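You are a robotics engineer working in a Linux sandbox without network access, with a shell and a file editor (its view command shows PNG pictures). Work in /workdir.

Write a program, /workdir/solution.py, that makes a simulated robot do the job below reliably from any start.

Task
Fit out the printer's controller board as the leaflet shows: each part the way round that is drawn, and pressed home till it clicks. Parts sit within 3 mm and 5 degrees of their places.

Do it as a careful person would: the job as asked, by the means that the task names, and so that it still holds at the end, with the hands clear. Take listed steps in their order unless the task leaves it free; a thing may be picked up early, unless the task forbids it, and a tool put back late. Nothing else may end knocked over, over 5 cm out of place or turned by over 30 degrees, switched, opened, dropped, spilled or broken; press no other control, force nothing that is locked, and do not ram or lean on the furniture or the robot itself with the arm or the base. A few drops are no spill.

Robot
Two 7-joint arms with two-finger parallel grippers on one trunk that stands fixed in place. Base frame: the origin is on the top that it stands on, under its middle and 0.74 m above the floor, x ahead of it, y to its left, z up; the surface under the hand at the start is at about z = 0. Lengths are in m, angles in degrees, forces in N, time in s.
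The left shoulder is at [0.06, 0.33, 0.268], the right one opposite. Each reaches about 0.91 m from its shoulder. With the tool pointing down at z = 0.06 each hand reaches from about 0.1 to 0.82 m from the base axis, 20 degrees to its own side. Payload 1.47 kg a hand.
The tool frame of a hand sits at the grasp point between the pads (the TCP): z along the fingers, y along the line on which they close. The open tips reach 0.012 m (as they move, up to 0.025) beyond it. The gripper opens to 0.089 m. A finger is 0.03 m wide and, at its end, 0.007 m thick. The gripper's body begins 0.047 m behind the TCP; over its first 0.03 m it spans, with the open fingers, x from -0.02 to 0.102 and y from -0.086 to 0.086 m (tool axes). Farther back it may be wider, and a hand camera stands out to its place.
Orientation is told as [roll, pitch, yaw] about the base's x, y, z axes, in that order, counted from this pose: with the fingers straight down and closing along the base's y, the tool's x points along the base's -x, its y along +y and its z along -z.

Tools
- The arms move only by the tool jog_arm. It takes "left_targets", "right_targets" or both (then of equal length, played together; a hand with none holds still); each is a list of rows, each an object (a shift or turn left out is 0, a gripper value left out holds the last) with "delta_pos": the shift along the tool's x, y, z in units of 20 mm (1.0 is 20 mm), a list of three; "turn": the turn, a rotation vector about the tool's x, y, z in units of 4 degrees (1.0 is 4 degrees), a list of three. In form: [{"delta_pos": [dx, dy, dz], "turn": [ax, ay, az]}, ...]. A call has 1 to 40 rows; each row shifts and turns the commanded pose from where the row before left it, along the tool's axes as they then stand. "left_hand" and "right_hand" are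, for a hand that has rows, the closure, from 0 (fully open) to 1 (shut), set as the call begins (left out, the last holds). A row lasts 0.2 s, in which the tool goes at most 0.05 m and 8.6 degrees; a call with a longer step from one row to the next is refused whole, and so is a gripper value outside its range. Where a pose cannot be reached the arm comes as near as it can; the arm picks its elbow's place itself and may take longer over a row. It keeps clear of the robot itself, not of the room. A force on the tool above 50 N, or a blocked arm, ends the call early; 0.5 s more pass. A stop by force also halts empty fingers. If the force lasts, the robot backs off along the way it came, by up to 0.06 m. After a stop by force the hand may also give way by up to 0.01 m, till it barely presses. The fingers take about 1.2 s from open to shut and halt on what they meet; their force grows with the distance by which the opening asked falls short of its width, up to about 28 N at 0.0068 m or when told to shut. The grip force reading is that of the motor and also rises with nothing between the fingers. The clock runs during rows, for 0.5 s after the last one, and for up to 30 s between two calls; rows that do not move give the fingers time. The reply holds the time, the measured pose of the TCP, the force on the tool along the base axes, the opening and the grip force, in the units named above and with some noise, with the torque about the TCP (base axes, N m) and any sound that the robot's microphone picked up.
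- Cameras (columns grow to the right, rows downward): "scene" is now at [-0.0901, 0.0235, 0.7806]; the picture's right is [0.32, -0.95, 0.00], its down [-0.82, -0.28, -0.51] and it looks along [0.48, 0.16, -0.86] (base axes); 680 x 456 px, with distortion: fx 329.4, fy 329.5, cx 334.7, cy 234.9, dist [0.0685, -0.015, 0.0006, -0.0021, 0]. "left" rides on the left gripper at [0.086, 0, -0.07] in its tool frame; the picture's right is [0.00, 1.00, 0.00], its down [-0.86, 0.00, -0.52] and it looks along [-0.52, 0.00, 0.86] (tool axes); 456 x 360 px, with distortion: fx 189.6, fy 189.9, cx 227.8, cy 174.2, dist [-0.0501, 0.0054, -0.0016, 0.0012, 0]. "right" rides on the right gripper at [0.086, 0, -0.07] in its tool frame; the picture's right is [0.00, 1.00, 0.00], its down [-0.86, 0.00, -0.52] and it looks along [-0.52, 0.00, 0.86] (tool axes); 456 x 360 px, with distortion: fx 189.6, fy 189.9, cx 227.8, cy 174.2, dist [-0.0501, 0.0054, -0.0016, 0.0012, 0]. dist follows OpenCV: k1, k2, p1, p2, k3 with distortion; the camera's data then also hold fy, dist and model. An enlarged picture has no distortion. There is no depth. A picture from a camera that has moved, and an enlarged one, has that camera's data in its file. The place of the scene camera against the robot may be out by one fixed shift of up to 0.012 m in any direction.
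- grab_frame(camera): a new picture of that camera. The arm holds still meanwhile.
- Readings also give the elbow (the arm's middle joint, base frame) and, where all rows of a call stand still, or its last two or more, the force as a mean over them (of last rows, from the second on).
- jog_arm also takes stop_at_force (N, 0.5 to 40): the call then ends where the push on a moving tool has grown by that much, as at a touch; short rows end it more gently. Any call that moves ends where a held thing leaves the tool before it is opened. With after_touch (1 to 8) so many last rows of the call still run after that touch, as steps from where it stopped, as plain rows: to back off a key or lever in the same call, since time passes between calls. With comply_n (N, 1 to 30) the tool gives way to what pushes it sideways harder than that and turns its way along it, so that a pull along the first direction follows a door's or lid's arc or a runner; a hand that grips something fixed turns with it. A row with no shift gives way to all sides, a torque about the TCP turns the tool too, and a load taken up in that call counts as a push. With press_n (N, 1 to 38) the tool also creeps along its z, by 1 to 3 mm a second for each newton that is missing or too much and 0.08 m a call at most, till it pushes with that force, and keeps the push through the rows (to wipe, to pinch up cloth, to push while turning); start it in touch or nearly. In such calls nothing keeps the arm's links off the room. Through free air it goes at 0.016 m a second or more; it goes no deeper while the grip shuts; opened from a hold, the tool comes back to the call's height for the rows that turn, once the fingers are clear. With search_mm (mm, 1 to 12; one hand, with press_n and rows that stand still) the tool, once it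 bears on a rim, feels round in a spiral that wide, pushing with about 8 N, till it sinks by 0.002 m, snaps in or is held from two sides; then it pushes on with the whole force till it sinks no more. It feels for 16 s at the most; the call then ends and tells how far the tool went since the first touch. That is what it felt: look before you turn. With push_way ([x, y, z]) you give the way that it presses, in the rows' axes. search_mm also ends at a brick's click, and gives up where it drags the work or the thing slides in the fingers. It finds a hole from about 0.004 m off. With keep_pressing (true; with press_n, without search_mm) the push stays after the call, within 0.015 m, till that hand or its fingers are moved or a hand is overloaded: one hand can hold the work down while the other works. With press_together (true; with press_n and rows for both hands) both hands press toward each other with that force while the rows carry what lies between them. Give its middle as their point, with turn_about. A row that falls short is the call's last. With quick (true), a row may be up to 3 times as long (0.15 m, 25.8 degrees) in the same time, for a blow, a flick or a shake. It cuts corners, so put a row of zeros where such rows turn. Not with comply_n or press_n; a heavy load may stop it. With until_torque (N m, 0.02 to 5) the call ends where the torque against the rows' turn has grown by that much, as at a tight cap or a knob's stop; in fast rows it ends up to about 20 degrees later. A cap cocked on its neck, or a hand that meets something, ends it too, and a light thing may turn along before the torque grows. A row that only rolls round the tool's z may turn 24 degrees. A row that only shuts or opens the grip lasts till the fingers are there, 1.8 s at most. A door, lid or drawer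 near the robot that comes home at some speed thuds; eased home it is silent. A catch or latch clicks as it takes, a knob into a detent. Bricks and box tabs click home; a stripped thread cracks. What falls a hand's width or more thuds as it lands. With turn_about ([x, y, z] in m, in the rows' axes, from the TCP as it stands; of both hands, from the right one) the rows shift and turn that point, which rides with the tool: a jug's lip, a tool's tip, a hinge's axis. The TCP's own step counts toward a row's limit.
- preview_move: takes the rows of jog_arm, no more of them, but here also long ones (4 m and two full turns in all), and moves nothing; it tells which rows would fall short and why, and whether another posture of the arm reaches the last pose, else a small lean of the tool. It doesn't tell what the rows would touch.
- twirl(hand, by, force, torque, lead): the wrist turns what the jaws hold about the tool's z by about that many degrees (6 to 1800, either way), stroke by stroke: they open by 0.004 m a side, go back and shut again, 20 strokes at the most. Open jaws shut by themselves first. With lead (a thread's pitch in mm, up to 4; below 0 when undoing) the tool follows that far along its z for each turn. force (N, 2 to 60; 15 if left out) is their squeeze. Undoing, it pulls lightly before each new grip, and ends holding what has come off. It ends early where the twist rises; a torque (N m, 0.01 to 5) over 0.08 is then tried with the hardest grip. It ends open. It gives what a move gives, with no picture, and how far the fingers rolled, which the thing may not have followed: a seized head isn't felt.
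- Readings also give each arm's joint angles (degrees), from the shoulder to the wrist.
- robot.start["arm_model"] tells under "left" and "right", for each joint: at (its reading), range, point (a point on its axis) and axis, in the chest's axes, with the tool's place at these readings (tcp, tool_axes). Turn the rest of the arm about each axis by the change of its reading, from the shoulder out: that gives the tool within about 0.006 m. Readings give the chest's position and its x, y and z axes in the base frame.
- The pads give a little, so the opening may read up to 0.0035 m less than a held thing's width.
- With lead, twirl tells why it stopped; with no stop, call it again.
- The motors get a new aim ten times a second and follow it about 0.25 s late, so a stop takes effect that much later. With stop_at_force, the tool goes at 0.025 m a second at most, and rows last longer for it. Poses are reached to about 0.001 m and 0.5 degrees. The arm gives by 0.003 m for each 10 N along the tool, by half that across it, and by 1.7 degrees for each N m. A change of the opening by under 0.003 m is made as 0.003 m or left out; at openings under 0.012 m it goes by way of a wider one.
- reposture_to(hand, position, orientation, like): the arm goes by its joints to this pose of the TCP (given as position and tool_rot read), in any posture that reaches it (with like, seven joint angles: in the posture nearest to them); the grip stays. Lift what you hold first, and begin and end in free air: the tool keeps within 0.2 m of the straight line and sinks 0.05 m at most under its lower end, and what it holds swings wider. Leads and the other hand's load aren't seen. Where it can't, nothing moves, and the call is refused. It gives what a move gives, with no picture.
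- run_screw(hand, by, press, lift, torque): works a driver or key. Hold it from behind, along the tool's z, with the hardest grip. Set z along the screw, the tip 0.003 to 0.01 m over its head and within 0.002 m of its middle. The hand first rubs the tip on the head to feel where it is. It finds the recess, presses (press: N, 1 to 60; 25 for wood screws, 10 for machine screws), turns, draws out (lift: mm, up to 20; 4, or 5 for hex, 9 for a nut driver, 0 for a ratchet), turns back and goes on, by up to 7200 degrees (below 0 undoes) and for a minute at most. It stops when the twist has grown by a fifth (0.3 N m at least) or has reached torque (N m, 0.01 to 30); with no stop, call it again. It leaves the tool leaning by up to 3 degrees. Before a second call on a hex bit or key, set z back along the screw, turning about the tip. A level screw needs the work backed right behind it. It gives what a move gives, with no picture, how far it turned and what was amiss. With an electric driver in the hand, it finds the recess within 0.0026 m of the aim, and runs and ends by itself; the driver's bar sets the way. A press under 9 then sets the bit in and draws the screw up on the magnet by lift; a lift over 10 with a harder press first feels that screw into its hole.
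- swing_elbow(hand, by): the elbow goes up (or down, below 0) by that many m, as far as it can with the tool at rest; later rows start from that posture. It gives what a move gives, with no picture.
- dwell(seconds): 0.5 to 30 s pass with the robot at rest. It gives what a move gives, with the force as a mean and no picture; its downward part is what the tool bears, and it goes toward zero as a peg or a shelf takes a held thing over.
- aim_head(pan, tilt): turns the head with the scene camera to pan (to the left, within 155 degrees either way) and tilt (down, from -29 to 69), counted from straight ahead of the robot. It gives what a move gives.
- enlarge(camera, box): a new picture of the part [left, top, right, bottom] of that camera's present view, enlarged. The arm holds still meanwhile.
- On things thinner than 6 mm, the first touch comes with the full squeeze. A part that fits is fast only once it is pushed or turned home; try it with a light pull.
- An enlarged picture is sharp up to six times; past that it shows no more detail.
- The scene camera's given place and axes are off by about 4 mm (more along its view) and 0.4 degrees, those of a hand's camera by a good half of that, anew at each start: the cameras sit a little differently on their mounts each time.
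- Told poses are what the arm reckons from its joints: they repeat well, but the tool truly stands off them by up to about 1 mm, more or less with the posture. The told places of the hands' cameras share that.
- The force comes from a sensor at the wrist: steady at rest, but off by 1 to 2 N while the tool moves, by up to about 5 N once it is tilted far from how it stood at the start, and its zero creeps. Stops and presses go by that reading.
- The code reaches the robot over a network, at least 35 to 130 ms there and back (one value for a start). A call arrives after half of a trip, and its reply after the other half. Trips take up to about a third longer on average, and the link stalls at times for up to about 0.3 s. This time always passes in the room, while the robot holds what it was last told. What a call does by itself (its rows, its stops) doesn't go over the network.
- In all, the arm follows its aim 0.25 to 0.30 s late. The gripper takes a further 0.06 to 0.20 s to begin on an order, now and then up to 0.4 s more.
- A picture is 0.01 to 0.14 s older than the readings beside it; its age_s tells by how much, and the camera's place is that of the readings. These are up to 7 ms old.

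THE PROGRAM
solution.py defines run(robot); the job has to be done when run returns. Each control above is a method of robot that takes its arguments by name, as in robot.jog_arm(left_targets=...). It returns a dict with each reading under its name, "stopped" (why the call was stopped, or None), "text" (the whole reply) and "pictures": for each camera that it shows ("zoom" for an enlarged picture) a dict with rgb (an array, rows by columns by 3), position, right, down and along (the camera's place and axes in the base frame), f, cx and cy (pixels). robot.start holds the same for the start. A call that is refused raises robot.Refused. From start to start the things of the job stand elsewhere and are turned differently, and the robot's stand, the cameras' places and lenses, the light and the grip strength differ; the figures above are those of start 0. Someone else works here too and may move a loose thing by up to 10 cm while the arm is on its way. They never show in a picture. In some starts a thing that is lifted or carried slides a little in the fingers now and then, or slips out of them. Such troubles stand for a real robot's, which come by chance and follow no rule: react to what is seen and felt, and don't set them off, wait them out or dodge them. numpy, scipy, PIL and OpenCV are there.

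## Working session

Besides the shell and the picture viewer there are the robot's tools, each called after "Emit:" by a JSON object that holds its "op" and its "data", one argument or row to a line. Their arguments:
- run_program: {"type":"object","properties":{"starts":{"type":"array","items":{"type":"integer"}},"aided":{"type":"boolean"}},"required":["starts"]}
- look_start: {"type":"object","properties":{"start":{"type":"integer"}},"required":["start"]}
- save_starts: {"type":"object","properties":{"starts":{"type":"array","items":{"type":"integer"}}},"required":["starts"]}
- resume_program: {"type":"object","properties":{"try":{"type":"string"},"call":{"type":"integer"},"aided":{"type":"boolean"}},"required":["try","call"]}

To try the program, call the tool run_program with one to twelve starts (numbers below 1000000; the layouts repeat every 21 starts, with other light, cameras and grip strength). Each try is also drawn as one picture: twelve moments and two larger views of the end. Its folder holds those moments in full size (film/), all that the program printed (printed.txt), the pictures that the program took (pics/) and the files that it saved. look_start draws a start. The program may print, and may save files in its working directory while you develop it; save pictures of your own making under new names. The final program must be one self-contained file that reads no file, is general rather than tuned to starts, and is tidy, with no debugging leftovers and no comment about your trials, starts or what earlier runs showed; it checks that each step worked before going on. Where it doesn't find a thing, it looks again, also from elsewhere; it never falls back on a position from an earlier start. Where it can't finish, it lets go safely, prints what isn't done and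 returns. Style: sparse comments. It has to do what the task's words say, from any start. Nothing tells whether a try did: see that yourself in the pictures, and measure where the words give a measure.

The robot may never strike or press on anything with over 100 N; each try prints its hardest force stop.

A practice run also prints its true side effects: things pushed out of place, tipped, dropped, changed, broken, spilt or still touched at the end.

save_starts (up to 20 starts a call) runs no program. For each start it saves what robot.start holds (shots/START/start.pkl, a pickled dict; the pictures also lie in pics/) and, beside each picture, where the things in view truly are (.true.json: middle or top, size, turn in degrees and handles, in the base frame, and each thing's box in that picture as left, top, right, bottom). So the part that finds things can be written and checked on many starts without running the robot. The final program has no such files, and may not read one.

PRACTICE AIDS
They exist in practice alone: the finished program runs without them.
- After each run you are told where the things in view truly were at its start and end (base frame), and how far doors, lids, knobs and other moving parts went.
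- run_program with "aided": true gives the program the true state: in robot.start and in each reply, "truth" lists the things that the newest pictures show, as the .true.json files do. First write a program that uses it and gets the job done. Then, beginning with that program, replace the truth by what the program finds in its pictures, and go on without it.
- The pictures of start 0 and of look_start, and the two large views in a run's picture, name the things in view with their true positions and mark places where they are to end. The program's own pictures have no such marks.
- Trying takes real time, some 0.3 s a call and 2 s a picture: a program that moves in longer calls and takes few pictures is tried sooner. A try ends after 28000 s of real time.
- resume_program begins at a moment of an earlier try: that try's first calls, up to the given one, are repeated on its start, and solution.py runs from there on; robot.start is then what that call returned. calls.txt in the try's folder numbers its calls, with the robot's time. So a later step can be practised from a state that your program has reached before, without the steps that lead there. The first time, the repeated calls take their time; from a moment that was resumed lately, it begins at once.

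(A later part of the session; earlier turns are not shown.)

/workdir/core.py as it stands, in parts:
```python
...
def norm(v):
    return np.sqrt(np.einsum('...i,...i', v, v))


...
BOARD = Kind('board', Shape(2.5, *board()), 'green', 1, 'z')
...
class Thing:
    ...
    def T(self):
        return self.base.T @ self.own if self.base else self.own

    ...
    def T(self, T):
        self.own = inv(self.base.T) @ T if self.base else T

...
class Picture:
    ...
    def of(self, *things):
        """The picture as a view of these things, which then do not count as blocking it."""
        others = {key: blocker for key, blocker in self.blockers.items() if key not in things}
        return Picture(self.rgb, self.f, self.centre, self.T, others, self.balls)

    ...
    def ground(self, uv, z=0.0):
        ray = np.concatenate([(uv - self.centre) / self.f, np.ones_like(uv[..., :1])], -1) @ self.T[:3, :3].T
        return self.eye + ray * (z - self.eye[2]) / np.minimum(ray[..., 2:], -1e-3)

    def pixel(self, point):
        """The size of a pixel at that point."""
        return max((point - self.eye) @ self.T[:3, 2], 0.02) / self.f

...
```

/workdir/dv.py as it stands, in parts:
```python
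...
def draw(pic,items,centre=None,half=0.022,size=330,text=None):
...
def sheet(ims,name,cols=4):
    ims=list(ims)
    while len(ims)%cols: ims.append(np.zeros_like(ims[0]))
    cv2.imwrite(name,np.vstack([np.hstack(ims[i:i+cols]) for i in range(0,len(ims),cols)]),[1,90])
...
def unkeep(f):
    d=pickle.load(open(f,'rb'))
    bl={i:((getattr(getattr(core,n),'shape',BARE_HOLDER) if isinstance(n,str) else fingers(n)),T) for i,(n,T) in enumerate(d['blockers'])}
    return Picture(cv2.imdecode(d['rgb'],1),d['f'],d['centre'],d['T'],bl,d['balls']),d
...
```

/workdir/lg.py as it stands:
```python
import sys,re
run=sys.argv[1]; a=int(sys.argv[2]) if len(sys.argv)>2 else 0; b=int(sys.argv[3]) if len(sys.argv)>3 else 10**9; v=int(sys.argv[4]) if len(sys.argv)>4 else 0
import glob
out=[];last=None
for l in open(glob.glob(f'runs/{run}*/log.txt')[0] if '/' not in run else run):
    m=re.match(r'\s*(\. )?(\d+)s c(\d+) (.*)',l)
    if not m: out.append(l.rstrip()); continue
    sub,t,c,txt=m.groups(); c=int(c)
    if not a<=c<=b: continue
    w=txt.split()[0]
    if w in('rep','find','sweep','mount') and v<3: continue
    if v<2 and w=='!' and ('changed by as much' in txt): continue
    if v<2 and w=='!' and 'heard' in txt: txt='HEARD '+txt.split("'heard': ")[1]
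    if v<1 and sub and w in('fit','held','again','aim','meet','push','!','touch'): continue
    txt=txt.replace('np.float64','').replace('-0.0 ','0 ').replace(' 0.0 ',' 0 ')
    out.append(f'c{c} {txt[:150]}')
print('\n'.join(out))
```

```bash
cd /workdir && python lg.py runs/027_start9/log.txt 30 62 3 | cut -c1-190 | uniq | head -50
```

```text
c30 held radio stayed 1.27 1.00 slid 1.31 [-0.4 0.3 0.7 0.1 1.2 -0.1]
c30 fit radio 1.00 [-0.2 -0.2 -0.2 -1.6 -0.6 -0.1]
c31 rep r [105.4 -48.6 -34.9 155.2 -36.7 68.5 111.4] off 5.13 [204.1 -76.7 199.8]
c32 rep r [111.9 -87.2 -50.3 165.9 -28.4 86.2 136.0] off 2.59 [89.1 -148.1 189.8]
c33 ! jog_arm None {'heard': 'thud'}
c34 TROUBLE the radio was dropped for the test
c34 search radio [77.8 -146.6 0.0] 36
c35 rep r [101.6 -49.6 -39.9 104.7 -20.7 114.2 131.0] off 4.32 [309.1 -203.6 443.1]
c36 rep r [20.0 -12.0 0 40.0 0 150.0 120.0] off 1.90 [217.3 -272.8 660.3]
c37 rep l [48.3 -14.4 2.8 92.3 4.1 88.8 -52.1] off 1.67 [313.1 -14.7 490.3]
c38 rep l [77.1 -16.9 5.2 144.5 8.2 27.7 16.0] off 2.41 [117.1 -122.6 223.4]
c45 again board [2.21, 2.21, 1.1, 1.06] 1.00 [-1.8 -1.4 0.2 0 -0.1 -0.4]
c45 suspects radio (0.3, [-83, -290, 7]) (0.05, [212, -173, 60]) (0.05, [183, -169, 76]) (0.05, [-234, -268, 14])
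c46 rep l [77.5 -14.4 7.3 50.2 4.0 113.2 -48.6] off 1.45 [57.2 20.2 714.5]
c47 rep l [61.9 11.4 54.2 76.0 -28.2 60.9 -41.2] off 0.81 [-93.6 -285.0 523.7]
c47 refused l [62.3 11.1 53.4 76.2 -27.6 60.6 -41.6] [55.7 23.4 60.4 80.6 -35.7 42.1 -48.2]
c48 rep l [58.1 26.5 68.3 90.3 -84.0 50.7 -60.2] off 2.63 [-124.9 -347.1 424.3]
c49 rep l [40.2 45.8 68.9 119.0 -78.1 37.5 -84.0] off 1.62 [-85.5 -229.2 99.0]
c51 examine radio 0.30 [-83.6 -291.5 7.6] up [0.0 0 -1.0] level 0.00 buried 0.00 [('radio module', [-0.084, -0.289, 0.008], 180)]
c51 find pillar 0.45 [-24.3 -317.9 18.1] 1 False
c51 find pillar 0.40 [213.0 -219.1 6.5] 1 False
c51 find pillar 0.33 [212.2 -25.2 6.5] 1 False
c51 find pillar 0.30 [185.5 -214.4 6.5] 1 False
c51 way radio [-83.6 -291.5 7.6] right open 40.00 28.00 tilt 15.00
c52 rep l [46.6 40.2 70.4 116.0 -75.8 40.5 -80.5] off 1.44 [-132.6 -236.0 144.1]
c53 rep l [54.3 33.7 67.4 110.0 -41.8 79.4 -73.9] off 0.81 [-65.1 -116.1 132.6]
c53 refused l [54.5 32.9 66.8 110.4 -41.2 78.6 -74.2] [61.4 17.5 54.0 90.0 -35.4 107.1 -85.8]
c54 rep l [48.6 14.5 62.7 99.1 -13.6 84.1 -78.2] off 0.40 [-51.1 -131.6 271.0]
c55 rep l [22.8 8.6 22.7 71.9 -6.9 150.8 -80.4] off 6.72 [276.5 160.2 472.1]
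c56 rep l [20.0 -12.0 0 40.0 0 150.0 -83.9] off 0.40 [217.3 272.8 660.3]
c56 TROUBLE there is no clear way for the arm
c56 way radio [-83.6 -291.5 7.6] right open 40.00 28.00 tilt 15.00
c57 rep l [-70.0 -12.0 0 40.0 0 150.0 -84.0] off 3.90 [117.2 487.3 660.3]
c57 TROUBLE there is no clear way for the arm
c58 ! jog_arm None {'left hand out of reach, approached as far as the arm can': 'row 1 (row 1: the arm is stretched; short by 0.013 m and 0 degrees)'}
c58 way radio [-83.6 -291.5 7.6] right open 40.00 28.00 tilt 15.00
c59 rep l [-70.0 -12.0 0 40.0 0 150.0 -83.5] off 4.20 [117.2 487.3 660.3]
c59 TROUBLE there is no clear way for the arm
c60 ! jog_arm None {'left hand out of reach, approached as far as the arm can': 'row 1 (row 1: the arm is stretched; short by 0.013 m and 0 degrees)'}
c60 way radio [-83.6 -291.5 7.6] right open 40.00 28.00 tilt 15.00
c61 rep l [20.0 -12.0 0 40.0 0 150.0 -83.0] off 0.80 [217.3 272.8 660.3]
c61 TROUBLE there is no clear way for the arm
c61 way radio [-83.6 -291.5 7.6] right open 40.00 28.00 tilt 15.00
c61 TROUBLE there is no clear way for the arm
c61 way radio [-83.6 -291.5 7.6] right open 40.00 28.00 tilt 15.00
c62 rep l [-70.0 -12.0 0 40.0 0 150.0 -83.1] off 4.50 [117.2 487.3 660.3]
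c62 TROUBLE there is no clear way for the arm
```

```bash
cd /workdir && for a in "12 40 106" "13 40 113"; do set -- $a; python lg.py runs/027_start$1/log.txt $2 $3 1 | grep -vE "held|search|fit |refused|out of reach" | cut -c1-170 | uniq; echo; done
```

```text
c40 TROUBLE the card was dropped for the test
c49 again board [1.52, 1.47, 0.6, 0.58] 0.90 [-1.5 -5.2 -0.5 0 0.0 -0.5]
c49 suspects card (0.21, [422, 584, 51]) (0.16, [688, 363, 33]) (0.16, [748, 728, 0]) (0.16, [441, 555, 67])
c56 examine card 0.06 [430.7 556.3 47.9] up [0 1.0 -0.2] level None buried 0.41 []
c64 examine card 0.10 [690.5 348.4 21.6] up [0.1 0.9 -0.5] level None buried 0.07 []
c73 again board [2.22] 1.00 [0.7 1.1 -1.0 0 0 0.2]
c73 suspects card (0.34, [445, 449, 12]) (0.3, [509, 511, 52]) (0.27, [434, 473, 17]) (0.17, [421, 781, 12])
c80 examine card 0.19 [437.9 472.8 41.0] up [0.6 -0.3 -0.8] level None buried 0.00 []
c80 way card [437.9 472.8 41.0] left open 31.00 24.00 tilt 37.23
c83 again board [1.78] 1.00 [-0.2 1.2 -2.2 0 0.1 -0.1]
c84 again card [-0.62] 1.00 [2.0 -2.1 4.4 0.8 -0.4 -1.1]
c84 TROUBLE the card is not where it was
c93 again board [1.51] 0.83 [-1.4 -1.8 -1.0 0 0 -0.0]
c93 suspects card (0.35, [128, 484, 16]) (0.29, [512, 506, 52]) (0.25, [552, 697, 8]) (0.22, [422, 576, 50])
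c97 examine card 0.01 [114.3 478.6 19.3] up [0.8 0.1 -0.6] level None buried 0.00 []
c105 examine card 0.39 [511.4 509.4 47.5] up [0.3 -0.9 -0.2] level None buried 0.05 [('memory card', [0.511, 0.51, 0.051], 103)]
c105 TROUBLE there is no way to take up a card
c106 TROUBLE there is no way to take up a card
c106 GIVEUP there is no way to take up a card

c40 TROUBLE the card was dropped for the test
c49 again board [1.85, 1.78, 0.65, 0.59] 1.00 [0.7 -0.7 -1.0 0 0 0.3]
c49 suspects card (0.3, [268, 622, 12]) (0.28, [318, 343, 82]) (0.22, [240, 325, 81]) (0.22, [356, 745, 14])
c56 examine card 0.11 [278.1 645.9 17.3] up [0.6 -0.5 0.6] level None buried 0.00 []
c56 way card [278.1 645.9 17.3] left open 44.00 32.00 tilt 36.53
c59 again card [-0.66] 1.00 [-4.0 -1.3 -3.1 0.1 0 0.0]
c59 TROUBLE the card is not where it was
c68 suspects card (0.24, [150, 734, 14]) (0.22, [-54, 639, 16]) (0.2, [144, 696, 1]) (0.19, [443, 817, 1])
c68 examine card 0 [150.7 734.3 15.2] up [-0.1 0.5 -0.9] level None buried 0.00 []
c68 examine card 0 [-54.4 639.6 16.5] up [0 0.2 1.0] level None buried 0.00 []
c81 way card [351.9 729.4 1.1] left open 36.00 24.00 tilt 0.00
c84 again card [-1.02, -0.55, -0.55] 1.00 [-18.4 0 12.4 124.9 0 129.6]
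c84 TROUBLE the card is not where it was
c93 again board [1.62] 0.84 [0.4 0.5 -0.4 0 -0.1 -0.2]
c93 suspects card (0.3, [313, 453, 52]) (0.2, [202, 986, 12]) (0.2, [258, 863, 0]) (0.2, [183, 787, 2])
c100 examine card 0.11 [311.9 453.4 49.6] up [0 -1.0 -0.0] level None buried 0.17 [('memory card', [0.312, 0.453, 0.052], 90)]
c112 TROUBLE there is no way to take up a card
c113 TROUBLE there is no way to take up a card
```

```bash
cd /workdir && cat src/e_vision.py
```

```text
# ---------------------------------------------------------------- vision

def ramp(v, lo, hi):
    return np.clip((v - lo) / (hi - lo), 0, 1)


def tints_of(rgb):
    """How much each pixel speaks for each colour, from -1 to 1."""
    rgb = rgb.astype(np.float32)
    top, low = (functools.reduce(pick, cv2.split(rgb)) for pick in (np.maximum, np.minimum))
    plain = rgb[(top - low < 0.2 * top) & (top > 60)]
    grey = np.median(plain, 0) if len(plain) > 0.15 * top.size else np.full(3, 130, np.float32)
    rgb = rgb * (grey.mean() / grey)
    hue, sat, top = cv2.split(cv2.cvtColor(rgb, cv2.COLOR_RGB2HSV))
    vivid, light = ramp(sat * top / (top + 25), 0.08, 0.28), top / grey.mean()
    glare = ramp(light, 1.05, 1.15) * ramp(top, 190, 240) * (1 - vivid)
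    out = [2 * vivid * ramp(180 - np.abs(np.abs(hue - h) - 180), 1.5 * w, 0.7 * w) - 1 + 0.9 * glare for h, w in HUES.values()]
    out.append(2 * ramp(light, 0.75, 0.45) * ramp(sat * top, 45, 22) - 1)
    bright = min(1.25, 250 / grey.mean())
    out.append((1 - vivid) * (ramp(light, 1.02, max(bright, 1.1)) + 0.9) - 0.9 - 0.8 * ramp(light, 0.6, 0.35))
    out.append(0.6 * ramp(np.abs(np.log(light + 1e-3)), 0.12, 0.4) * (1 - vivid) - 0.8 * vivid)
    out.append(out[-1] - 1.2 * ramp(light, 0.55, 0.35))
    out.append(1.3 * ramp(sat, 0.04, 0.14) * ramp(np.abs(hue - 125), 60, 40) - 0.3 + 0.3 * glare)
    return np.array(out, np.float32)


class Picture:
    """A pinhole picture, with the things that may block the view in it."""

    def __init__(self, rgb, f, centre, T, blockers, balls):
        self.rgb, self.f, self.centre, self.T = rgb, f, np.array(centre, float), T
        self.blockers, self.balls = blockers, balls
        self.eye, self.size, self.cues = T[:3, 3], np.array(rgb.shape[1::-1]), None

    def of(self, *things):
        """The picture as a view of these things, which then do not count as blocking it."""
        others = {key: blocker for key, blocker in self.blockers.items() if key not in things}
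        return Picture(self.rgb, self.f, self.centre, self.T, others, self.balls)

    def project(self, pts):
        c = (pts - self.eye) @ self.T[:3, :3]
        return c[..., :2] / np.maximum(c[..., 2:], 1e-3) * self.f + self.centre

    def ground(self, uv, z=0.0):
        ray = np.concatenate([(uv - self.centre) / self.f, np.ones_like(uv[..., :1])], -1) @ self.T[:3, :3].T
        return self.eye + ray * (z - self.eye[2]) / np.minimum(ray[..., 2:], -1e-3)

    def pixel(self, point):
        """The size of a pixel at that point."""
        return max((point - self.eye) @ self.T[:3, 2], 0.02) / self.f

    def framed(self, pts, border=1):
        uv = self.project(pts)
        return ((uv > border) & (uv < self.size - 1 - border)).all(-1)

    def shows(self, pts, border=1):
        keep = self.framed(pts, border)
        if len(self.balls):
            to, way = self.balls[:, :3] - self.eye, unit(pts - self.eye)
            along = np.clip(way @ to.T, 0, norm(pts - self.eye)[:, None])
            keep &= ((to ** 2).sum(1) - 2 * along * (way @ to.T) + along ** 2 > self.balls[:, 3] ** 2).all(1)
        for shape, T in self.blockers.values():
            local = apply(inv(T), np.vstack([pts[keep], self.eye]))
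            keep[keep] = ~shape.hides(local[:-1], local[-1])
        return keep

    def window(self, point, reach, pixel):
        """The surroundings of a point, at no finer a scale than the given pixel size."""
        half = 1.25 * reach / self.pixel(point) + 4
        lo = np.clip(self.project(point) - half, 0, self.size - 8).astype(int)
        hi = np.clip(self.project(point) + half, lo + 8, self.size).astype(int)
        k = min(1.0, self.pixel(point) / pixel)
        k = max(k, 6 / (hi - lo).min())
        rgb = cv2.resize(self.rgb[lo[1]:hi[1], lo[0]:hi[0]], None, fx=k, fy=k, interpolation=cv2.INTER_AREA)
        ray = unit(point - self.eye)

        def off_line(p):
            return norm(p - self.eye - ray * np.clip((p - self.eye) @ ray, 0, norm(point - self.eye))[..., None])

        near = {key: (shape, T) for key, (shape, T) in self.blockers.items()
                if off_line(apply(T, shape.middle)) < shape.radius + reach}
        balls = self.balls[off_line(self.balls[:, :3]) < self.balls[:, 3] + reach]
        return Picture(rgb, self.f * k, (self.centre - lo + 0.5) * k - 0.5, self.T, near, balls)

    def evidence(self):
        """The colour maps, then maps of the edges that run in each of eight directions."""
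        if self.cues is None:
            soft = cv2.GaussianBlur(self.rgb.astype(np.float32), (0, 0), 0.6)
            gx, gy = cv2.Sobel(soft, -1, 1, 0) / 8, cv2.Sobel(soft, -1, 0, 1) / 8
            level = 0.035 * cv2.blur(soft.max(2), (5, 5)) + 2.5
            edges = []
            for a in np.arange(8) * np.pi / 8:
                across, along = norm(gx * np.cos(a) + gy * np.sin(a)), norm(gy * np.cos(a) - gx * np.sin(a))
                g = np.maximum(across - along, 0) / level
                edges.append(g * g / (1 + g * g))
            edges = [e - 0.7 * cv2.blur(e, (9, 9)) - 0.08 for e in edges]
            self.cues = np.pad(np.concatenate([tints_of(self.rgb), np.array(edges, np.float32)]), ((0, 0), (1, 1), (1, 1)))
        return self.cues

    def blank(self, level):
        """Wipes the evidence wherever the view of the plane at that height is blocked."""
        cells = np.maximum(self.size // 3, 1)
        uv = (grid(np.arange(cells[1]), np.arange(cells[0]))[:, ::-1] + 0.5) * self.size / cells - 0.5
        clear = np.float32(self.shows(self.ground(uv, level), -1)).reshape(cells[::-1])
        self.evidence()[:, 1:-1, 1:-1] *= cv2.resize(clear, self.rgb.shape[1::-1])

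    def outline(self, shape, T):
        """The visible edge points of a shape, where they fall in the picture, and the normals there."""
        pts, way = shape.outline(apply(inv(T), self.eye))
        pts, way = apply(T, pts), way @ T[:3, :3].T
        uv = self.project(pts)
        run = (self.project(pts + way * 1e-4) - uv) / 1e-4 * self.pixel(apply(T, shape.middle))
        return pts, uv, unit(run)[:, ::-1] * (1, -1), np.minimum(norm(run), 1)


def samples(pic, shape, T):
    """Points of the shape that face the camera, the map of evidence that each is read from, and their weights."""
    pts, _, normal, length = pic.outline(shape, T)
    spots, area, colour = shape.surface(apply(inv(T), pic.eye))
    way = np.round(np.arctan2(normal[:, 1], normal[:, 0]) / np.pi * 8).astype(int) % 8 + len(COLOURS)
    weight = np.r_[length * shape.step / shape.radius / 6, area / shape.radius ** 2 / 1.5]
    return np.vstack([pts, apply(T, spots)]), np.r_[way, colour], weight


def read(pic, pts, layer, shifts=np.zeros((1, 3))):
    R = pic.T[:3, :3].astype(np.float32)
    c = (np.float32(pts - pic.eye) @ R).T[:, None] + (np.float32(shifts) @ R).T[:, :, None]
    u, v = (np.clip(c[i] / np.maximum(c[2], 1e-3) * pic.f + (pic.centre[i] + 1.5), 0, pic.size[i] + 1).astype(np.int32)
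            for i in (0, 1))
    cues = pic.evidence()
    return cues.take((np.int32(layer) * cues.shape[1] + v) * cues.shape[2] + u)


def rate(pic, shape, T):
    """How well the picture bears out the shape at T, and how much of it is in view."""
    pts, layer, weight = samples(pic, shape, T)
    clear = pic.shows(pts)
    return read(pic, pts[clear], layer[clear])[0] @ weight[clear], weight[clear].sum() / (weight.sum() + 1e-9)


def slide(pic, shape, T, shifts):
    """The best rating of the shape among the shifts, and the pose; a few points sift out the hopeless ones first."""
    pts, layer, weight = samples(pic, shape, T)
    for count, keep in ((40, len(shifts) // 5), (160, 30)):
        if len(shifts) > 150:
            few = np.searchsorted(np.cumsum(weight), spaced(0, weight.sum(), weight.sum() / count))
            shifts = shifts[np.argpartition(-read(pic, pts[few], layer[few], shifts).sum(1), keep)[:keep]]
    marks = read(pic, pts, layer, shifts) @ weight
    return marks.max(), shifted(T, shifts[marks.argmax()])


def fit(views, T, spread, slack, prior=None):
    """Pulls a shape's edges onto those in the pictures, from up to slack away; views are (picture, shape).

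    spread is a 6 x n basis of the likely errors of the prior pose: shifts and turns about the shape's middle.
    Returns the pose and the share of the visible edges that were found in the last view.
    """
    prior = T if prior is None else prior
    pivot, found = views[0][1].middle, 0.0
    for shrink in (1, 1, 0.7, 0.5, 0.35, 0.25, 0.25):
        mid = apply(T, pivot)
        rows, misses, weights = [], [], []
        for pic, shape in views:
            pts, uv, normal, length = pic.outline(shape, T)
            keep, found = pic.shows(pts) & (length > 0.3), 0.0
            if keep.sum() < 8:
                continue
            pts, uv, normal = pts[keep], uv[keep], normal[keep]
            depth = (pts - pic.eye) @ pic.T[:3, 2]
            width = max(slack * shrink / pic.pixel(mid), 1.0)
            miss, trust = nearest_edges(pic, uv, normal, width)
            pull = np.c_[normal, -((uv - pic.centre) * normal).sum(1) / pic.f] @ pic.T[:3, :3].T
            rows.append(np.c_[pull, np.cross(pts - mid, pull)] @ spread)
            misses.append(miss * depth / pic.f)
            noise = np.hypot(0.25 * MM, 0.8 * pic.pixel(mid)) * max(1, len(pts) / 40) ** 0.5
            weights.append(trust / (1 + (miss / width * 1.5) ** 2) ** 2 / noise ** 2)
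            found = np.mean((trust > 0.3) & (np.abs(miss) < max(1.0, 0.3 * MM / pic.pixel(mid))))
        if not rows:
            break
        J, miss, w = np.vstack(rows), np.concatenate(misses), np.concatenate(weights)
        off = np.r_[mid - apply(prior, pivot), Rotation.from_matrix(T[:3, :3] @ prior[:3, :3].T).as_rotvec()]
        step = spread @ np.linalg.solve((J.T * w) @ J + np.eye(J.shape[1]), (J.T * w) @ miss - np.linalg.pinv(spread) @ off)
        R = Rotation.from_rotvec(step[3:]).as_matrix()
        T = pose(R, mid + step[:3] - R @ mid) @ T
    return T, found


def nearest_edges(pic, uv, normal, width):
    """For each point, how far along its normal the likeliest edge lies (pixels), and how clear that is."""
    t = np.arange(-np.ceil(2 * width) - 2, np.ceil(2 * width) + 2.1, 0.5)
    strip = 0
    for aside in (-1, 0, 1):
        at = np.float32((uv + aside * normal[:, ::-1] * (1, -1))[:, None] + t[:, None] * normal[:, None])
        strip = strip + cv2.remap(pic.rgb, at, None, cv2.INTER_LINEAR, borderMode=cv2.BORDER_REPLICATE) / np.float32(3)
    g = norm(strip[:, 3:] - strip[:, :-3]) / (0.06 * (strip[:, 3:] + strip[:, :-3]).max(2) + 6)
    t = (t[3:] + t[:-3])[1:-1] / 2
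    before, peak, after = g[:, :-2], g[:, 1:-1], g[:, 2:]
    clear = peak ** 2 / (1 + peak ** 2) * (peak >= before) * (peak > after)
    pick = np.arange(len(uv)), np.argmax(clear * peak ** 0.3 * np.exp(-0.5 * (t / width) ** 2), 1)
    fine = 0.25 * (after - before)[pick] / np.maximum((2 * peak - before - after)[pick], 1e-6)
    return t[pick[1]] + np.clip(fine, -0.25, 0.25), clear[pick]


def doubt(shift, turn, R=np.eye(3)):
    """A basis for fit: likely shifts (mm) along and turns (degrees) about the axes R."""
    S = np.kron(np.eye(2), R) * np.r_[np.multiply(shift, MM), np.radians(turn)]
    return S[:, norm(S.T) > 0]


def shortlist(pic, shape, guesses, shifts, keep, step=0.0):
    """The best few distinct poses among the guesses and their shifts, which are a step apart."""
    mid = apply(guesses[0], shape.middle)
    view = pic.window(mid, shape.radius + norm(shifts).max(), 0.75 * max(step, shape.step))
    view.blank(mid[2])
    best = []
    for _, T in sorted((slide(view, shape, T, shifts) for T in guesses), key=lambda t: -t[0]):
        if len(best) < keep and all(angle(T, S) > 15 or gap(T, S) > shape.radius / 2 for S in best):
            best.append(T)
    return best


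def refine(pic, shape, T, spread):
    """The pose fitted to the picture: (rating, pose, share seen)."""
    view = pic.window(apply(T, shape.middle), shape.radius + 3 * shape.step, 0.3 * shape.step)
    T = fit([(view, shape)], T, spread, shape.step)[0]
    mark, seen = rate(view, shape, T)
    return mark, T, seen


def likeness(pic, kind, T):
    """How well the picture bears out both the outline and the colours of a part at T: about 0.3 if it is there, else near 0."""
    shape = kind.bulk
    view = pic.window(apply(T, shape.middle), shape.radius + 3 * shape.step, 0.3 * shape.step)
    pts, layer, weight = samples(view, shape, T)
    clear, edge, marks = weight * view.shows(pts), layer >= len(COLOURS), read(view, pts, layer)[0]
    edges, colours, chief = (marks[some] @ clear[some] / (clear[some].sum() + 1e-9)
                             for some in (edge, ~edge, np.isin(layer, [COLOURS.index(name) for name in (kind.colour, 'ivory')])))
    return max(edges, 0) * ramp(colours + chief, -1.4, 1.2) * ramp(clear.sum() / weight.sum(), 0.2, 0.8)


def swung(T, shape, turns):
    """The pose turned about the shape's middle by rotation vectors (degrees)."""
    mid = apply(T, shape.middle)
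    return pose(Rotation.from_rotvec(turns, degrees=True).as_matrix(), mid) @ shifted(T, -mid)


def spun(T, shape, yaws):
    return swung(T, shape, np.outer(yaws, Z))


def stitch(pics):
    """One picture from tiles that were taken from one place."""
    f = min(p.f for p in pics)
    lo = np.min([-p.centre * f / p.f for p in pics], 0)
    hi = np.max([(p.size - 1 - p.centre) * f / p.f for p in pics], 0)
    rgb = np.zeros((*(hi - lo).astype(int)[::-1], 3), np.uint8)
    rgb[:] = np.median(pics[len(pics) // 2].rgb, (0, 1))
    for p in pics:
        k = f / p.f
        cv2.warpAffine(p.rgb, np.c_[k * np.eye(2), -k * p.centre - lo], rgb.shape[1::-1], rgb, borderMode=cv2.BORDER_TRANSPARENT)
    return Picture(rgb, f, -lo, pics[0].T, pics[0].blockers, pics[0].balls)


def disc_of_shifts(radius, step):
    n = max(0, np.ceil(radius / step))
    shifts = grid(*[np.arange(-n, n + 1) * step] * 2, [0])
    return shifts[norm(shifts) < max(radius, 0) + 0.7 * step]


def turned(kind, at, rests, step):
    """All the ways in which a thing may lie at a place, told apart to about that step."""
    turn = 360 / kind.turns if all(rest[2, 2] > 0.9 for rest in rests) else 360
    yaws = np.linspace(0, turn, int(turn / np.degrees(1.8 * step / kind.shape.radius)) + 1, endpoint=False)
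    return np.concatenate([flat(at[0], at[1], yaws, at[2]) @ rest for rest in rests])


def locate(pic, kind, at, radius, rests, keep=4):
    """Searches the table around a place for a thing of this kind: (rating, pose, share seen)."""
    shape = kind.shape
    step = max(0.9 * shape.rough.step, 1.2 * pic.pixel(at))
    starts = shortlist(pic, shape.rough, turned(kind, at, rests, step), disc_of_shifts(radius, step), keep)
    if shape.rough is not shape:
        near = disc_of_shifts(1.2 * step, 0.9 * shape.step)
        starts = [shortlist(pic, shape, spun(T, shape, (-5, -2.5, 0, 2.5, 5)), near, 1)[0] for T in starts]
    spread = doubt((5, 5, 0.5 + pic.pixel(at) / MM), (0.5, 0.5, 10))
    return max((refine(pic, shape, T, spread) for T in starts), key=lambda t: t[0])


def sweep(pic, kind, at, radius):
    """Searches a wide stretch of the table for one of the large things: (rating, pose, share seen)."""
    rough = kind.shape.rough
    shifts = grid(*[spaced(-0.17, 0.17, rough.step)] * 2, [0])
    tiles = [p for p in disc_of_shifts(radius - 0.15, 0.33) + at if pic.framed(p, -0.2 / pic.pixel(p))]
    found = [T for p in tiles for T in shortlist(pic, rough, turned(kind, p, kind.usual, rough.step), shifts, 2)]
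    found.sort(key=lambda T: -refine(pic, rough, T, doubt((5, 5, 2), (0, 0, 10)))[0])
    return max((locate(pic, kind, apply(T, rough.middle) * (1, 1, 0), 0.06, kind.usual, 2) for T in found[:3]),
               key=lambda t: t[0], default=(0, None, 0))


def comb(pic, kind, at, half, keep):
    """The likeliest poses of a part that lies on any of its sides in a square around a place."""
    step = max(kind.bulk.rough.step, min(0.0022, half / 10))
    shifts = grid(*[spaced(-half, half, step)] * 2, [0])
    return shortlist(pic, kind.bulk.rough, turned(kind, at, kind.sides, 1.3 * step), shifts, keep, step)


def tumble(pic, shape, starts):
    """Tips, turns and shifts rough poses, ever more finely, to where they match the picture best."""
    for form, by in ((shape.rough, 22), (shape.rough, 13), (shape.rough, 7), (shape, 3))[:3 + (shape.rough is not shape)]:
        step, range_ = max(form.step, 0.0016), norm(apply(starts[0], shape.middle) - pic.eye)
        nearer = np.arange(-1, 2) * step * range_ / shape.radius if shape.rough is not shape else [0]
        shifts = grid(*[np.arange(-3, 4) * 0.7 * step] * 2, nearer) @ pic.T[:3, :3].T
        guesses = np.concatenate([swung(T, shape, by * grid(*[(0, -1, 1)] * 3)) for T in starts])
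        starts = shortlist(pic, form, guesses, shifts, len(starts), step)
    return [refine(pic, shape, T, doubt((3, 3, 3), (8, 8, 8)))[1] for T in starts]


def gauge(pics, kind, at):
    """The pose of a part that lies anyhow near a place, from two views: (likeness, pose)."""
    shape, finds = kind.bulk, []
    for pic, other in (pics, pics[::-1]):
        for T in tumble(pic, shape, comb(pic, kind, at, 0.012 + shape.radius / 3, 8)):
            mid = apply(T, shape.middle)
            depths = np.arange(-0.035, 0.035, 0.001)[:, None] * unit(mid - pic.eye)
            T = slide(other.window(mid, shape.radius + 0.025, 0.75 * shape.step), shape, T, depths)[1]
            views = [(one.window(apply(T, shape.middle), shape.radius + 0.005, 0.25 * shape.step), shape) for one in pics]
            for slack in (1.1, 0.5):
                T = fit(views, T, doubt((3, 3, 3), (8, 8, 8)), slack * shape.step)[0]
            finds.append((np.mean([likeness(one, kind, T) for one in pics]), T))
    return max(finds, key=lambda find: find[0])


def hints(pic, kind, at, radius):
    """Places on the table, near the given one, where the picture has the colour of this part; the best first."""
    size = np.prod(np.sort(kind.shape.hi - kind.shape.lo)[1:]) ** 0.5
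    cell = size / 12
    side = np.arange(-radius - size, radius + size, cell)
    cells = (grid(side, side, [0.036 if kind.colour == 'white' else 0.008]) + at).reshape(len(side), len(side), 3)
    small = pic.window(at, 2 * (radius + size), cell)
    plan = cv2.remap(small.rgb, np.float32(small.project(cells)), None, cv2.INTER_LINEAR, borderMode=cv2.BORDER_REPLICATE)
    tints = ramp(tints_of(plan), -0.1, 1) if kind.colour != 'white' else tints_of(plan) / 2 + 0.5
    if kind.colour == 'white':
        light = np.log(plan.max(2) + np.float32(10))
        speck = cv2.morphologyEx(light, cv2.MORPH_CLOSE, cv2.getStructuringElement(cv2.MORPH_ELLIPSE, (7, 7))) - light
        strength = cv2.GaussianBlur(speck, (0, 0), 1) - 2 * cv2.blur(speck, (25, 25))
    else:
        tint = tints[COLOURS.index(kind.colour)]
        strength = cv2.GaussianBlur(tint, (0, 0), 3) - cv2.GaussianBlur(tint, (0, 0), 12)
    strength *= ramp(cv2.blur(1 - tints[:len(HUES) + 1].max(0), (37, 37)), 0.25, 0.6)
    top = (strength == cv2.dilate(strength, np.ones((9, 9)))) & (strength > 0.03)
    places = cells[top][np.argsort(-strength[top])]
    places = places[pic.shows(places) & (norm((places - at)[:, :2]) < radius + cell)]
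    return places * (1, 1, 0) + at[2] * Z
```

```bash
cd /workdir && python lg.py runs/027_start16/log.txt 390 410 1 | grep -vE "held|refused|out of reach" | cut -c1-170 | uniq; echo; python lg.py runs/027_start19/log.txt 90 180 1 | grep -vE "held|refused|out of reach" | cut -c1-150 | uniq | head -60
```

```text
c390 fit fan bridge 0.83 [0 0 0 -0.3 -0.1 0.2]
c394 TROUBLE the fan bridge was dropped for the test
c395 search fan bridge [304.3 176.9 0.0] 36
c403 again board [1.49] 0.91 [-0.9 1.1 -0.3 0 0 -0.3]
c403 suspects fan bridge (0.31, [271, 161, 26]) (0.06, [408, 0, 8]) (0.04, [272, 361, -6]) (0.02, [469, 87, -59])
c409 examine fan bridge 0.46 [280.3 157.9 38.5] up [0.4 0.1 -0.9] level None buried 0.00 []
c409 TROUBLE there is no way to take up a fan bridge
c409 GIVEUP there is no way to take up a fan bridge
c410 END real 2617

c90 fit driver 0.93 [0.3 0 0.2 0.3 -0.3 -0.3]
c93 fit driver 0.93 [0.0 0 0.0 0.5 0.1 -0.2]
c96 fit driver 0.95 [0.2 0.2 -0.2 0.2 -0.2 -0.1]
c98 fit driver 0.17 [0.0 0 0 0 -0.1 -0.1]
c98 TROUBLE the driver is not where the other hand should have it
c105 fit driver 0.92 [0.0 0.1 0.1 0.5 0 -0.1]
c108 fit driver 0.97 [-0.3 -0.2 0 0.1 -0.1 0.2]
c110 fit driver 0.94 [-0.1 -0.5 0 0.1 0 0.2]
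c110 meet [-1.5 0.4 -1.9 0.4 0.2 0.1]
c112 shut left driver 13.00 for 13.00 F [27.8] [-0.1 0.1 0.6] [0.5 -0.3 0.1 0.1 0.1 0.2]
c115 fit driver 0.77 [0 0 -0.2 -0.4 0 0.1]
c117 fit driver 0.78 [0.0 0 0 0.1 -0.2 -0.1]
c118 again board [1.55] 0.77 [-2.5 0.4 -2.3 0 0 0.1]
c118 fit board 0.55 [0.0 0 -0.1 0 0 0.2]
c120 fit driver 0.76 [0 0 0.0 -0.2 0.2 0.0]
c120 fit board 0.16 [0.0 0.2 -0.2 0 0.0 0.1]
c120 TROUBLE the board is not where it was
c124 fit driver 0.77 [0 0 0 0 -0.1 -0.0]
c125 again board [1.33] 0.76 [-1.1 0.7 -1.1 0 0.1 -0.5]
c125 fit board 0.57 [0.7 0 -0.1 0 0 -0.1]
c127 fit driver 0.76 [0.0 0 0 -0.1 -0.1 -0.0]
c127 fit board 0.36 [-0.2 0.2 0 0.0 0 0.1]
c129 rim driver left -2.70
c130 fit driver 0.63 [0.2 0.2 0 0.4 -0.4 0.0]
c130 fit board 0.29 [0.2 0 0.0 0 0 -0.0]
c130 TROUBLE the board is not where it was
c133 fit driver 0.80 [0 0 0 -0.2 0 -0.0]
c134 again board [1.19] 0.76 [0.6 0.3 0.2 0 0.0 -0.1]
c134 fit board 0.58 [0.1 -0.2 0 0.0 0 -0.0]
c136 fit driver 0.80 [-0.1 0 0 -0.3 0 -0.0]
c137 again board [1.15] 0.76 [1.5 -0.3 0.2 0 0.0 -0.0]
c137 fit board 0.60 [0 -0.2 -0.1 0 0 -0.1]
c139 fit driver 0.80 [-0.1 0 0 -0.4 0 0.1]
c139 fit board 0.32 [0 0.2 -0.1 0 0 0.1]
c139 TROUBLE the board is not where it was
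c140 lay driver [160.0 -100.0 0.0] up [0.0 0 1.0] tool -1.00
c144 fit driver 0.78 [0 0 0 -0.2 0.2 0.0]
c148 way driver [160.0 -100.0 11.5] left open 25.00 13.00 tilt 0.00
c150 again driver [1.39, 1.39] 1.00 [-0.9 1.0 -0.6 0 0 0.4]
c152 fit driver 0.67 [0.2 0 -0.3 0 0.1 0.5]
c154 shut left driver 13.30 for 13.00 F [28.1] [-0.2 0.7 0.9] [0 0 -0.3 0 0.2 -0.1]
c156 fit driver 0.57 [0 0 0.0 -0.1 0 0.0]
c158 fit driver 0.78 [0.0 0 0 0.1 -0.2 0.0]
c159 again board [1.31] 0.72 [-0.9 -1.4 -1.5 0 0.0 0.3]
c159 fit board 0.56 [-0.4 0.1 -0.1 0 0.0 0.4]
c161 fit driver 0.77 [0.0 0 0 0.1 -0.2 0.0]
c162 again board [1.25] 0.76 [0.7 0.7 0 0 0 -0.3]
c162 fit board 0.56 [-0.2 -0.1 -0.1 0 0 -0.1]
c164 fit driver 0.77 [-0.1 0 0 -0.3 0.1 0.1]
c164 fit board 0.34 [-0.2 0.2 -0.3 0 0.0 0.1]
c164 TROUBLE the board is not where it was
c168 fit driver 0.80 [0.0 0 0 0 -0.3 -0.0]
c169 again board [1.31] 0.77 [-0.5 0.7 -1.0 0 -0.1 -0.3]
c169 fit board 0.53 [-0.4 -0.2 -0.1 0 0 0.2]
c171 fit driver 0.79 [-0.1 0 0 -0.3 0 0.1]
c171 fit board 0.24 [0 0.1 -0.1 0 0.0 0.0]
c171 TROUBLE the board is not where it was
c175 fit driver 0.81 [0 0 0 -0.1 -0.4 0.0]
c176 again board [1.24] 0.77 [-0.7 0.3 -1.3 0 -0.1 -0.2]
c176 fit board 0.55 [-0.5 -0.4 -0.1 0 0 0.1]
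```

View /workdir/runs/027_start16/film.png

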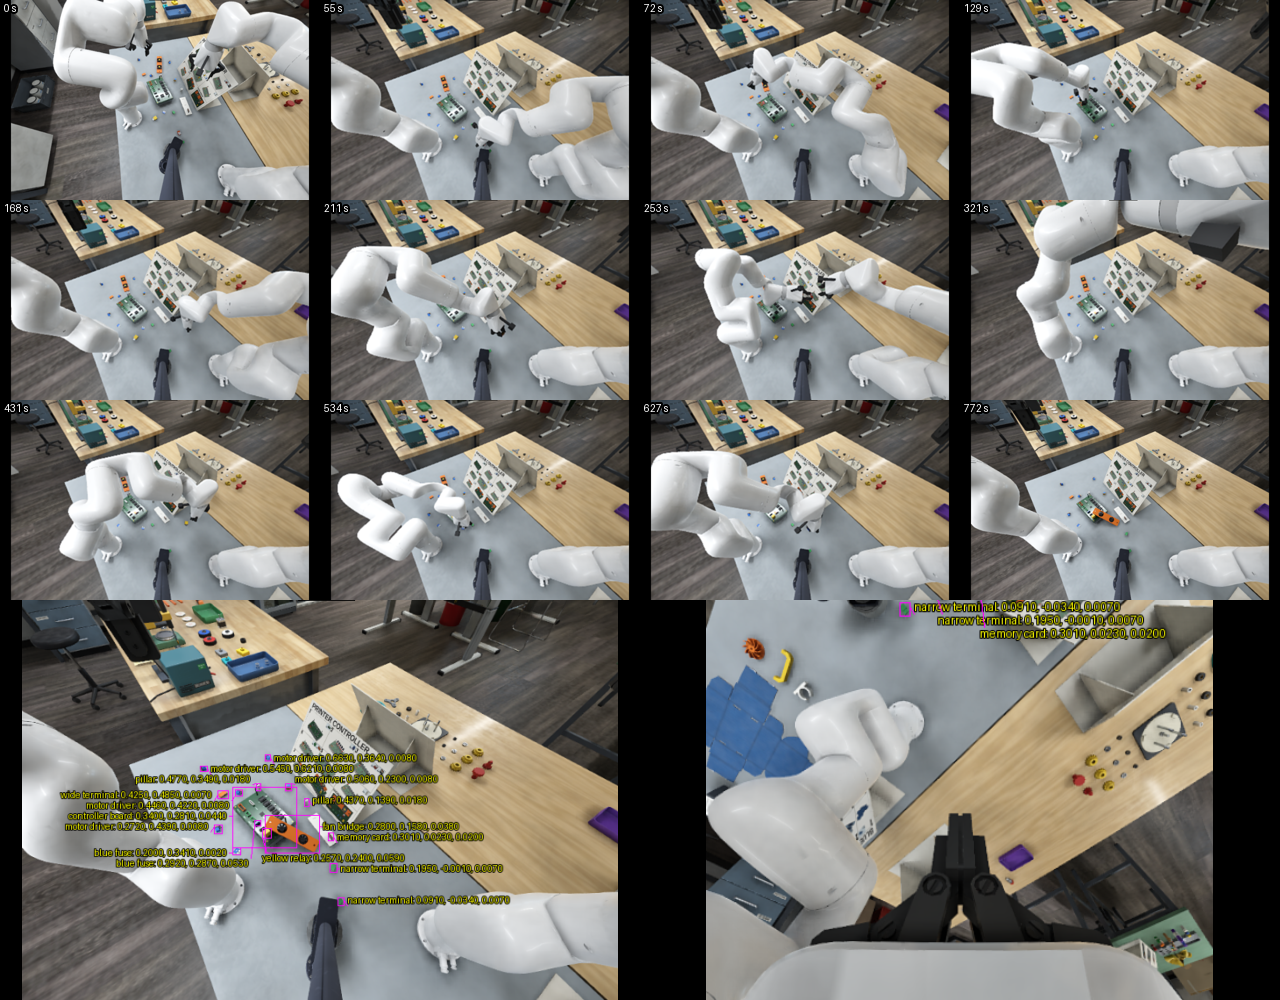

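```bash
cd /workdir && ls runs/027_start19/v* | head -70 | tr '\n' ' ' | sed 's/runs.027_start19.//g' | cut -c1-1500; python - <<'E'
from dv import *
ims=[]
for f in ['k0118_board','k0120_seat_driver','k0169_board','k0171_seat_driver']:
    pic,d=unkeep(f'runs/027_start19/{f}.pkl'); T=d['T0']
    c=pic.ground(pic.size/2.0,0.05)
    ims.append(draw(pic,[(BOARD.shape,T)],c,half=pic.size[1]/2*pic.pixel(c),size=600,text=f))
sheet(ims,'tmp/a.jpg',2)
E
```

```text
v001_mount.jpg v002_mount.jpg v003_mount.jpg v004_mount.jpg v005_fit_driver.jpg v006_fit_driver.jpg v007_examine_0.22.jpg v008_examine_0.22.jpg v009_fit_board.jpg v010_fit_board.jpg v011_fit_driver.jpg v012_fit_driver.jpg v013_fit_driver.jpg v014_fit_driver.jpg v015_fit_driver.jpg v016_fit_driver.jpg v017_fit_driver.jpg v018_fit_driver.jpg v019_fit_driver.jpg v020_fit_driver.jpg v021_fit_driver.jpg v022_fit_driver.jpg v023_fit_driver.jpg v024_fit_board.jpg v025_fit_driver.jpg v026_fit_board.jpg v027_fit_driver.jpg v028_fit_board.jpg v029_fit_driver.jpg v030_fit_board.jpg v031_fit_driver.jpg v032_fit_board.jpg v033_fit_driver.jpg v034_fit_board.jpg v035_fit_driver.jpg v036_fit_board.jpg v037_fit_driver.jpg v038_fit_board.jpg v039_fit_driver.jpg v040_fit_driver.jpg v041_fit_driver.jpg v042_fit_driver.jpg v043_fit_board.jpg v044_fit_driver.jpg v045_fit_board.jpg v046_fit_driver.jpg v047_fit_board.jpg v048_fit_driver.jpg v049_fit_board.jpg v050_fit_driver.jpg v051_fit_board.jpg v052_fit_driver.jpg v053_fit_board.jpg v054_fit_driver.jpg v055_fit_board.jpg v056_fit_driver.jpg v057_fit_driver.jpg v058_fit_driver.jpg v059_fit_driver.jpg v060_fit_board.jpg v061_fit_driver.jpg v062_fit_board.jpg v063_fit_driver.jpg v064_fit_board.jpg v065_fit_driver.jpg v066_fitted.jpg v067_card.jpg v068_fit_card.jpg v069_fit_card.jpg v070_examine_0.14.jpg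 
```

View /workdir/tmp/a.jpg

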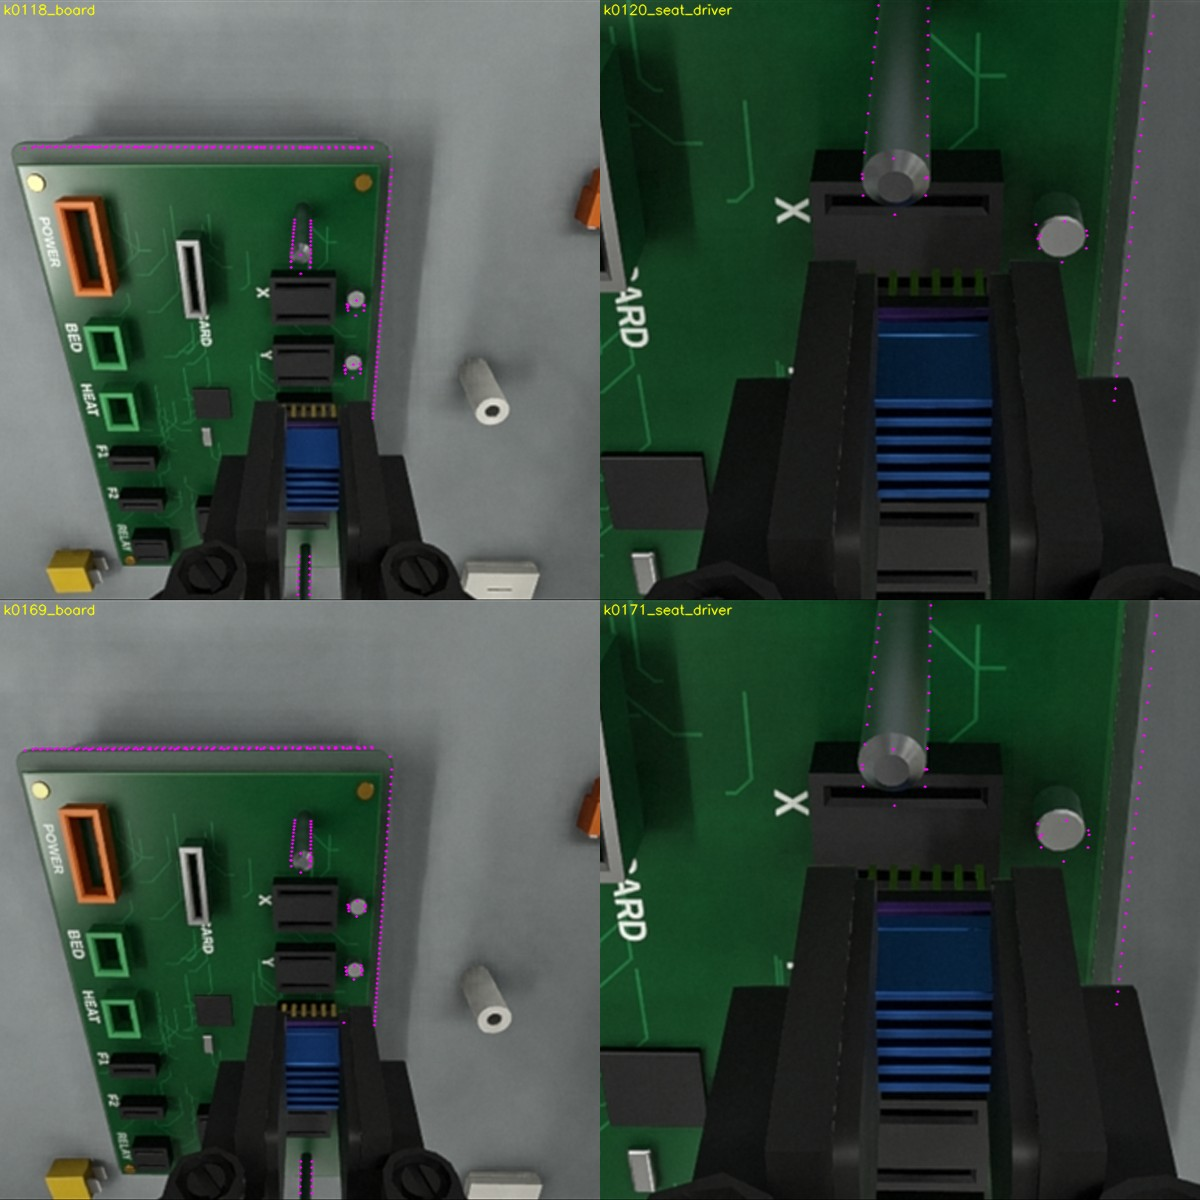

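```bash
cd /workdir && python - <<'E'
from dv import *
ims=[]
for f in ['k0118_board','k0120_seat_driver']:
    pic,d=unkeep(f'runs/027_start19/{f}.pkl'); T=d['T0']
    pic=pic.of(*[k for k,(s,_) in pic.blockers.items() if s is BOARD.shape])
    c=pic.ground(pic.size/2.0,0.05)
    print(pic.size,pic.f,pic.pixel(c),T[:3,3],T[2,:3],[ (s.radius.round(3),t[:3,3].round(3)) for s,t in pic.blockers.values() if norm(t[:3,3]-T[:3,3])<0.14])
    ims.append(draw(pic,[(BOARD.shape,T)],c,half=pic.size[1]/2*pic.pixel(c),size=700,text=f))
sheet(ims,'tmp/a.jpg',2)
E
grep -E "mount|again board|fit board" runs/027_start19/log.txt | head -12 | cut -c1-150;  grep -hE "mount" runs/027_start{1,2,3,5}/log.txt | cut -c1-150
```

```text
[456 360] 328.3 0.000615183279696084 [ 4.01846633e-01  2.95270024e-01 -1.71339048e-04] [-9.86994818e-05 -2.69678826e-05  9.99999995e-01] [(np.float64(0.021), array([0.481, 0.208, 0.   ])), (np.float64(0.017), array([0.467, 0.31 , 0.12 ]))]
[456 360] 709.7 0.00021637807737131775 [ 4.03901112e-01  2.96749384e-01 -5.93790304e-05] [-1.51752441e-04  1.75060814e-05  9.99999988e-01] [(np.float64(0.021), array([0.481, 0.208, 0.   ])), (np.float64(0.017), array([0.466, 0.309, 0.059])), (np.float64(0.032), array([0.469, 0.307, 0.098]))]
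6s c5 mount left [-1.2 -0.1 2.6 -0.0 -0.0 0.0] 0.65
12s c9 mount right [1.2 0.9 -1.8 -0.1 -0.0 0.1] 0.91
    . 72s c42 again board [2.3, 2.29, 1.1, 1.23] 0.98 [-1.5 0.9 0.3 -0.0 -0.0 -0.1]
    . 131s c56 again board [1.56] 0.87 [1.4 0.0 -0.4 -0.0 0.0 0.2]
    . 131s c56 fit board 0.78 [-0.4 -0.1 -0.0 0.0 0.0 -0.0]
    . 145s c63 again board [1.26] 0.68 [0.1 0.3 -3.1 0.0 0.1 -0.1]
    . 145s c63 fit board 0.47 [0.4 -0.0 -0.2 0.0 -0.0 -0.0]
    . 240s c118 again board [1.55] 0.77 [-2.5 0.4 -2.3 -0.0 0.0 0.1]
    . 240s c118 fit board 0.55 [0.0 0.0 -0.1 0.0 -0.0 0.2]
    . 243s c120 fit board 0.16 [0.0 0.2 -0.2 0.0 0.0 0.1]
    . 248s c125 again board [1.33] 0.76 [-1.1 0.7 -1.1 0.0 0.1 -0.5]
    . 248s c125 fit board 0.57 [0.7 0.0 -0.1 -0.0 -0.0 -0.1]
6s c5 mount left [-0.7 2.7 -5.5 0.0 -0.0 0.0] 0.91
11s c9 mount right [2.0 1.2 -2.1 0.0 0.0 -0.0] 0.89
6s c5 mount left [-1.4 -0.9 -1.9 0.1 -0.0 -0.0] 0.90
11s c9 mount right [4.6 -0.9 -4.9 0.1 -0.0 -0.1] 0.90
6s c5 mount left [-2.0 -1.2 0.7 0.0 -0.0 -0.0] 0.94
11s c9 mount right [1.0 -0.0 -1.9 -0.1 -0.0 0.1] 0.96
6s c5 mount left [-2.1 0.3 1.1 0.1 0.0 0.0] 0.92
11s c9 mount right [-1.7 -0.6 3.4 -0.0 0.0 -0.1] 0.95
```

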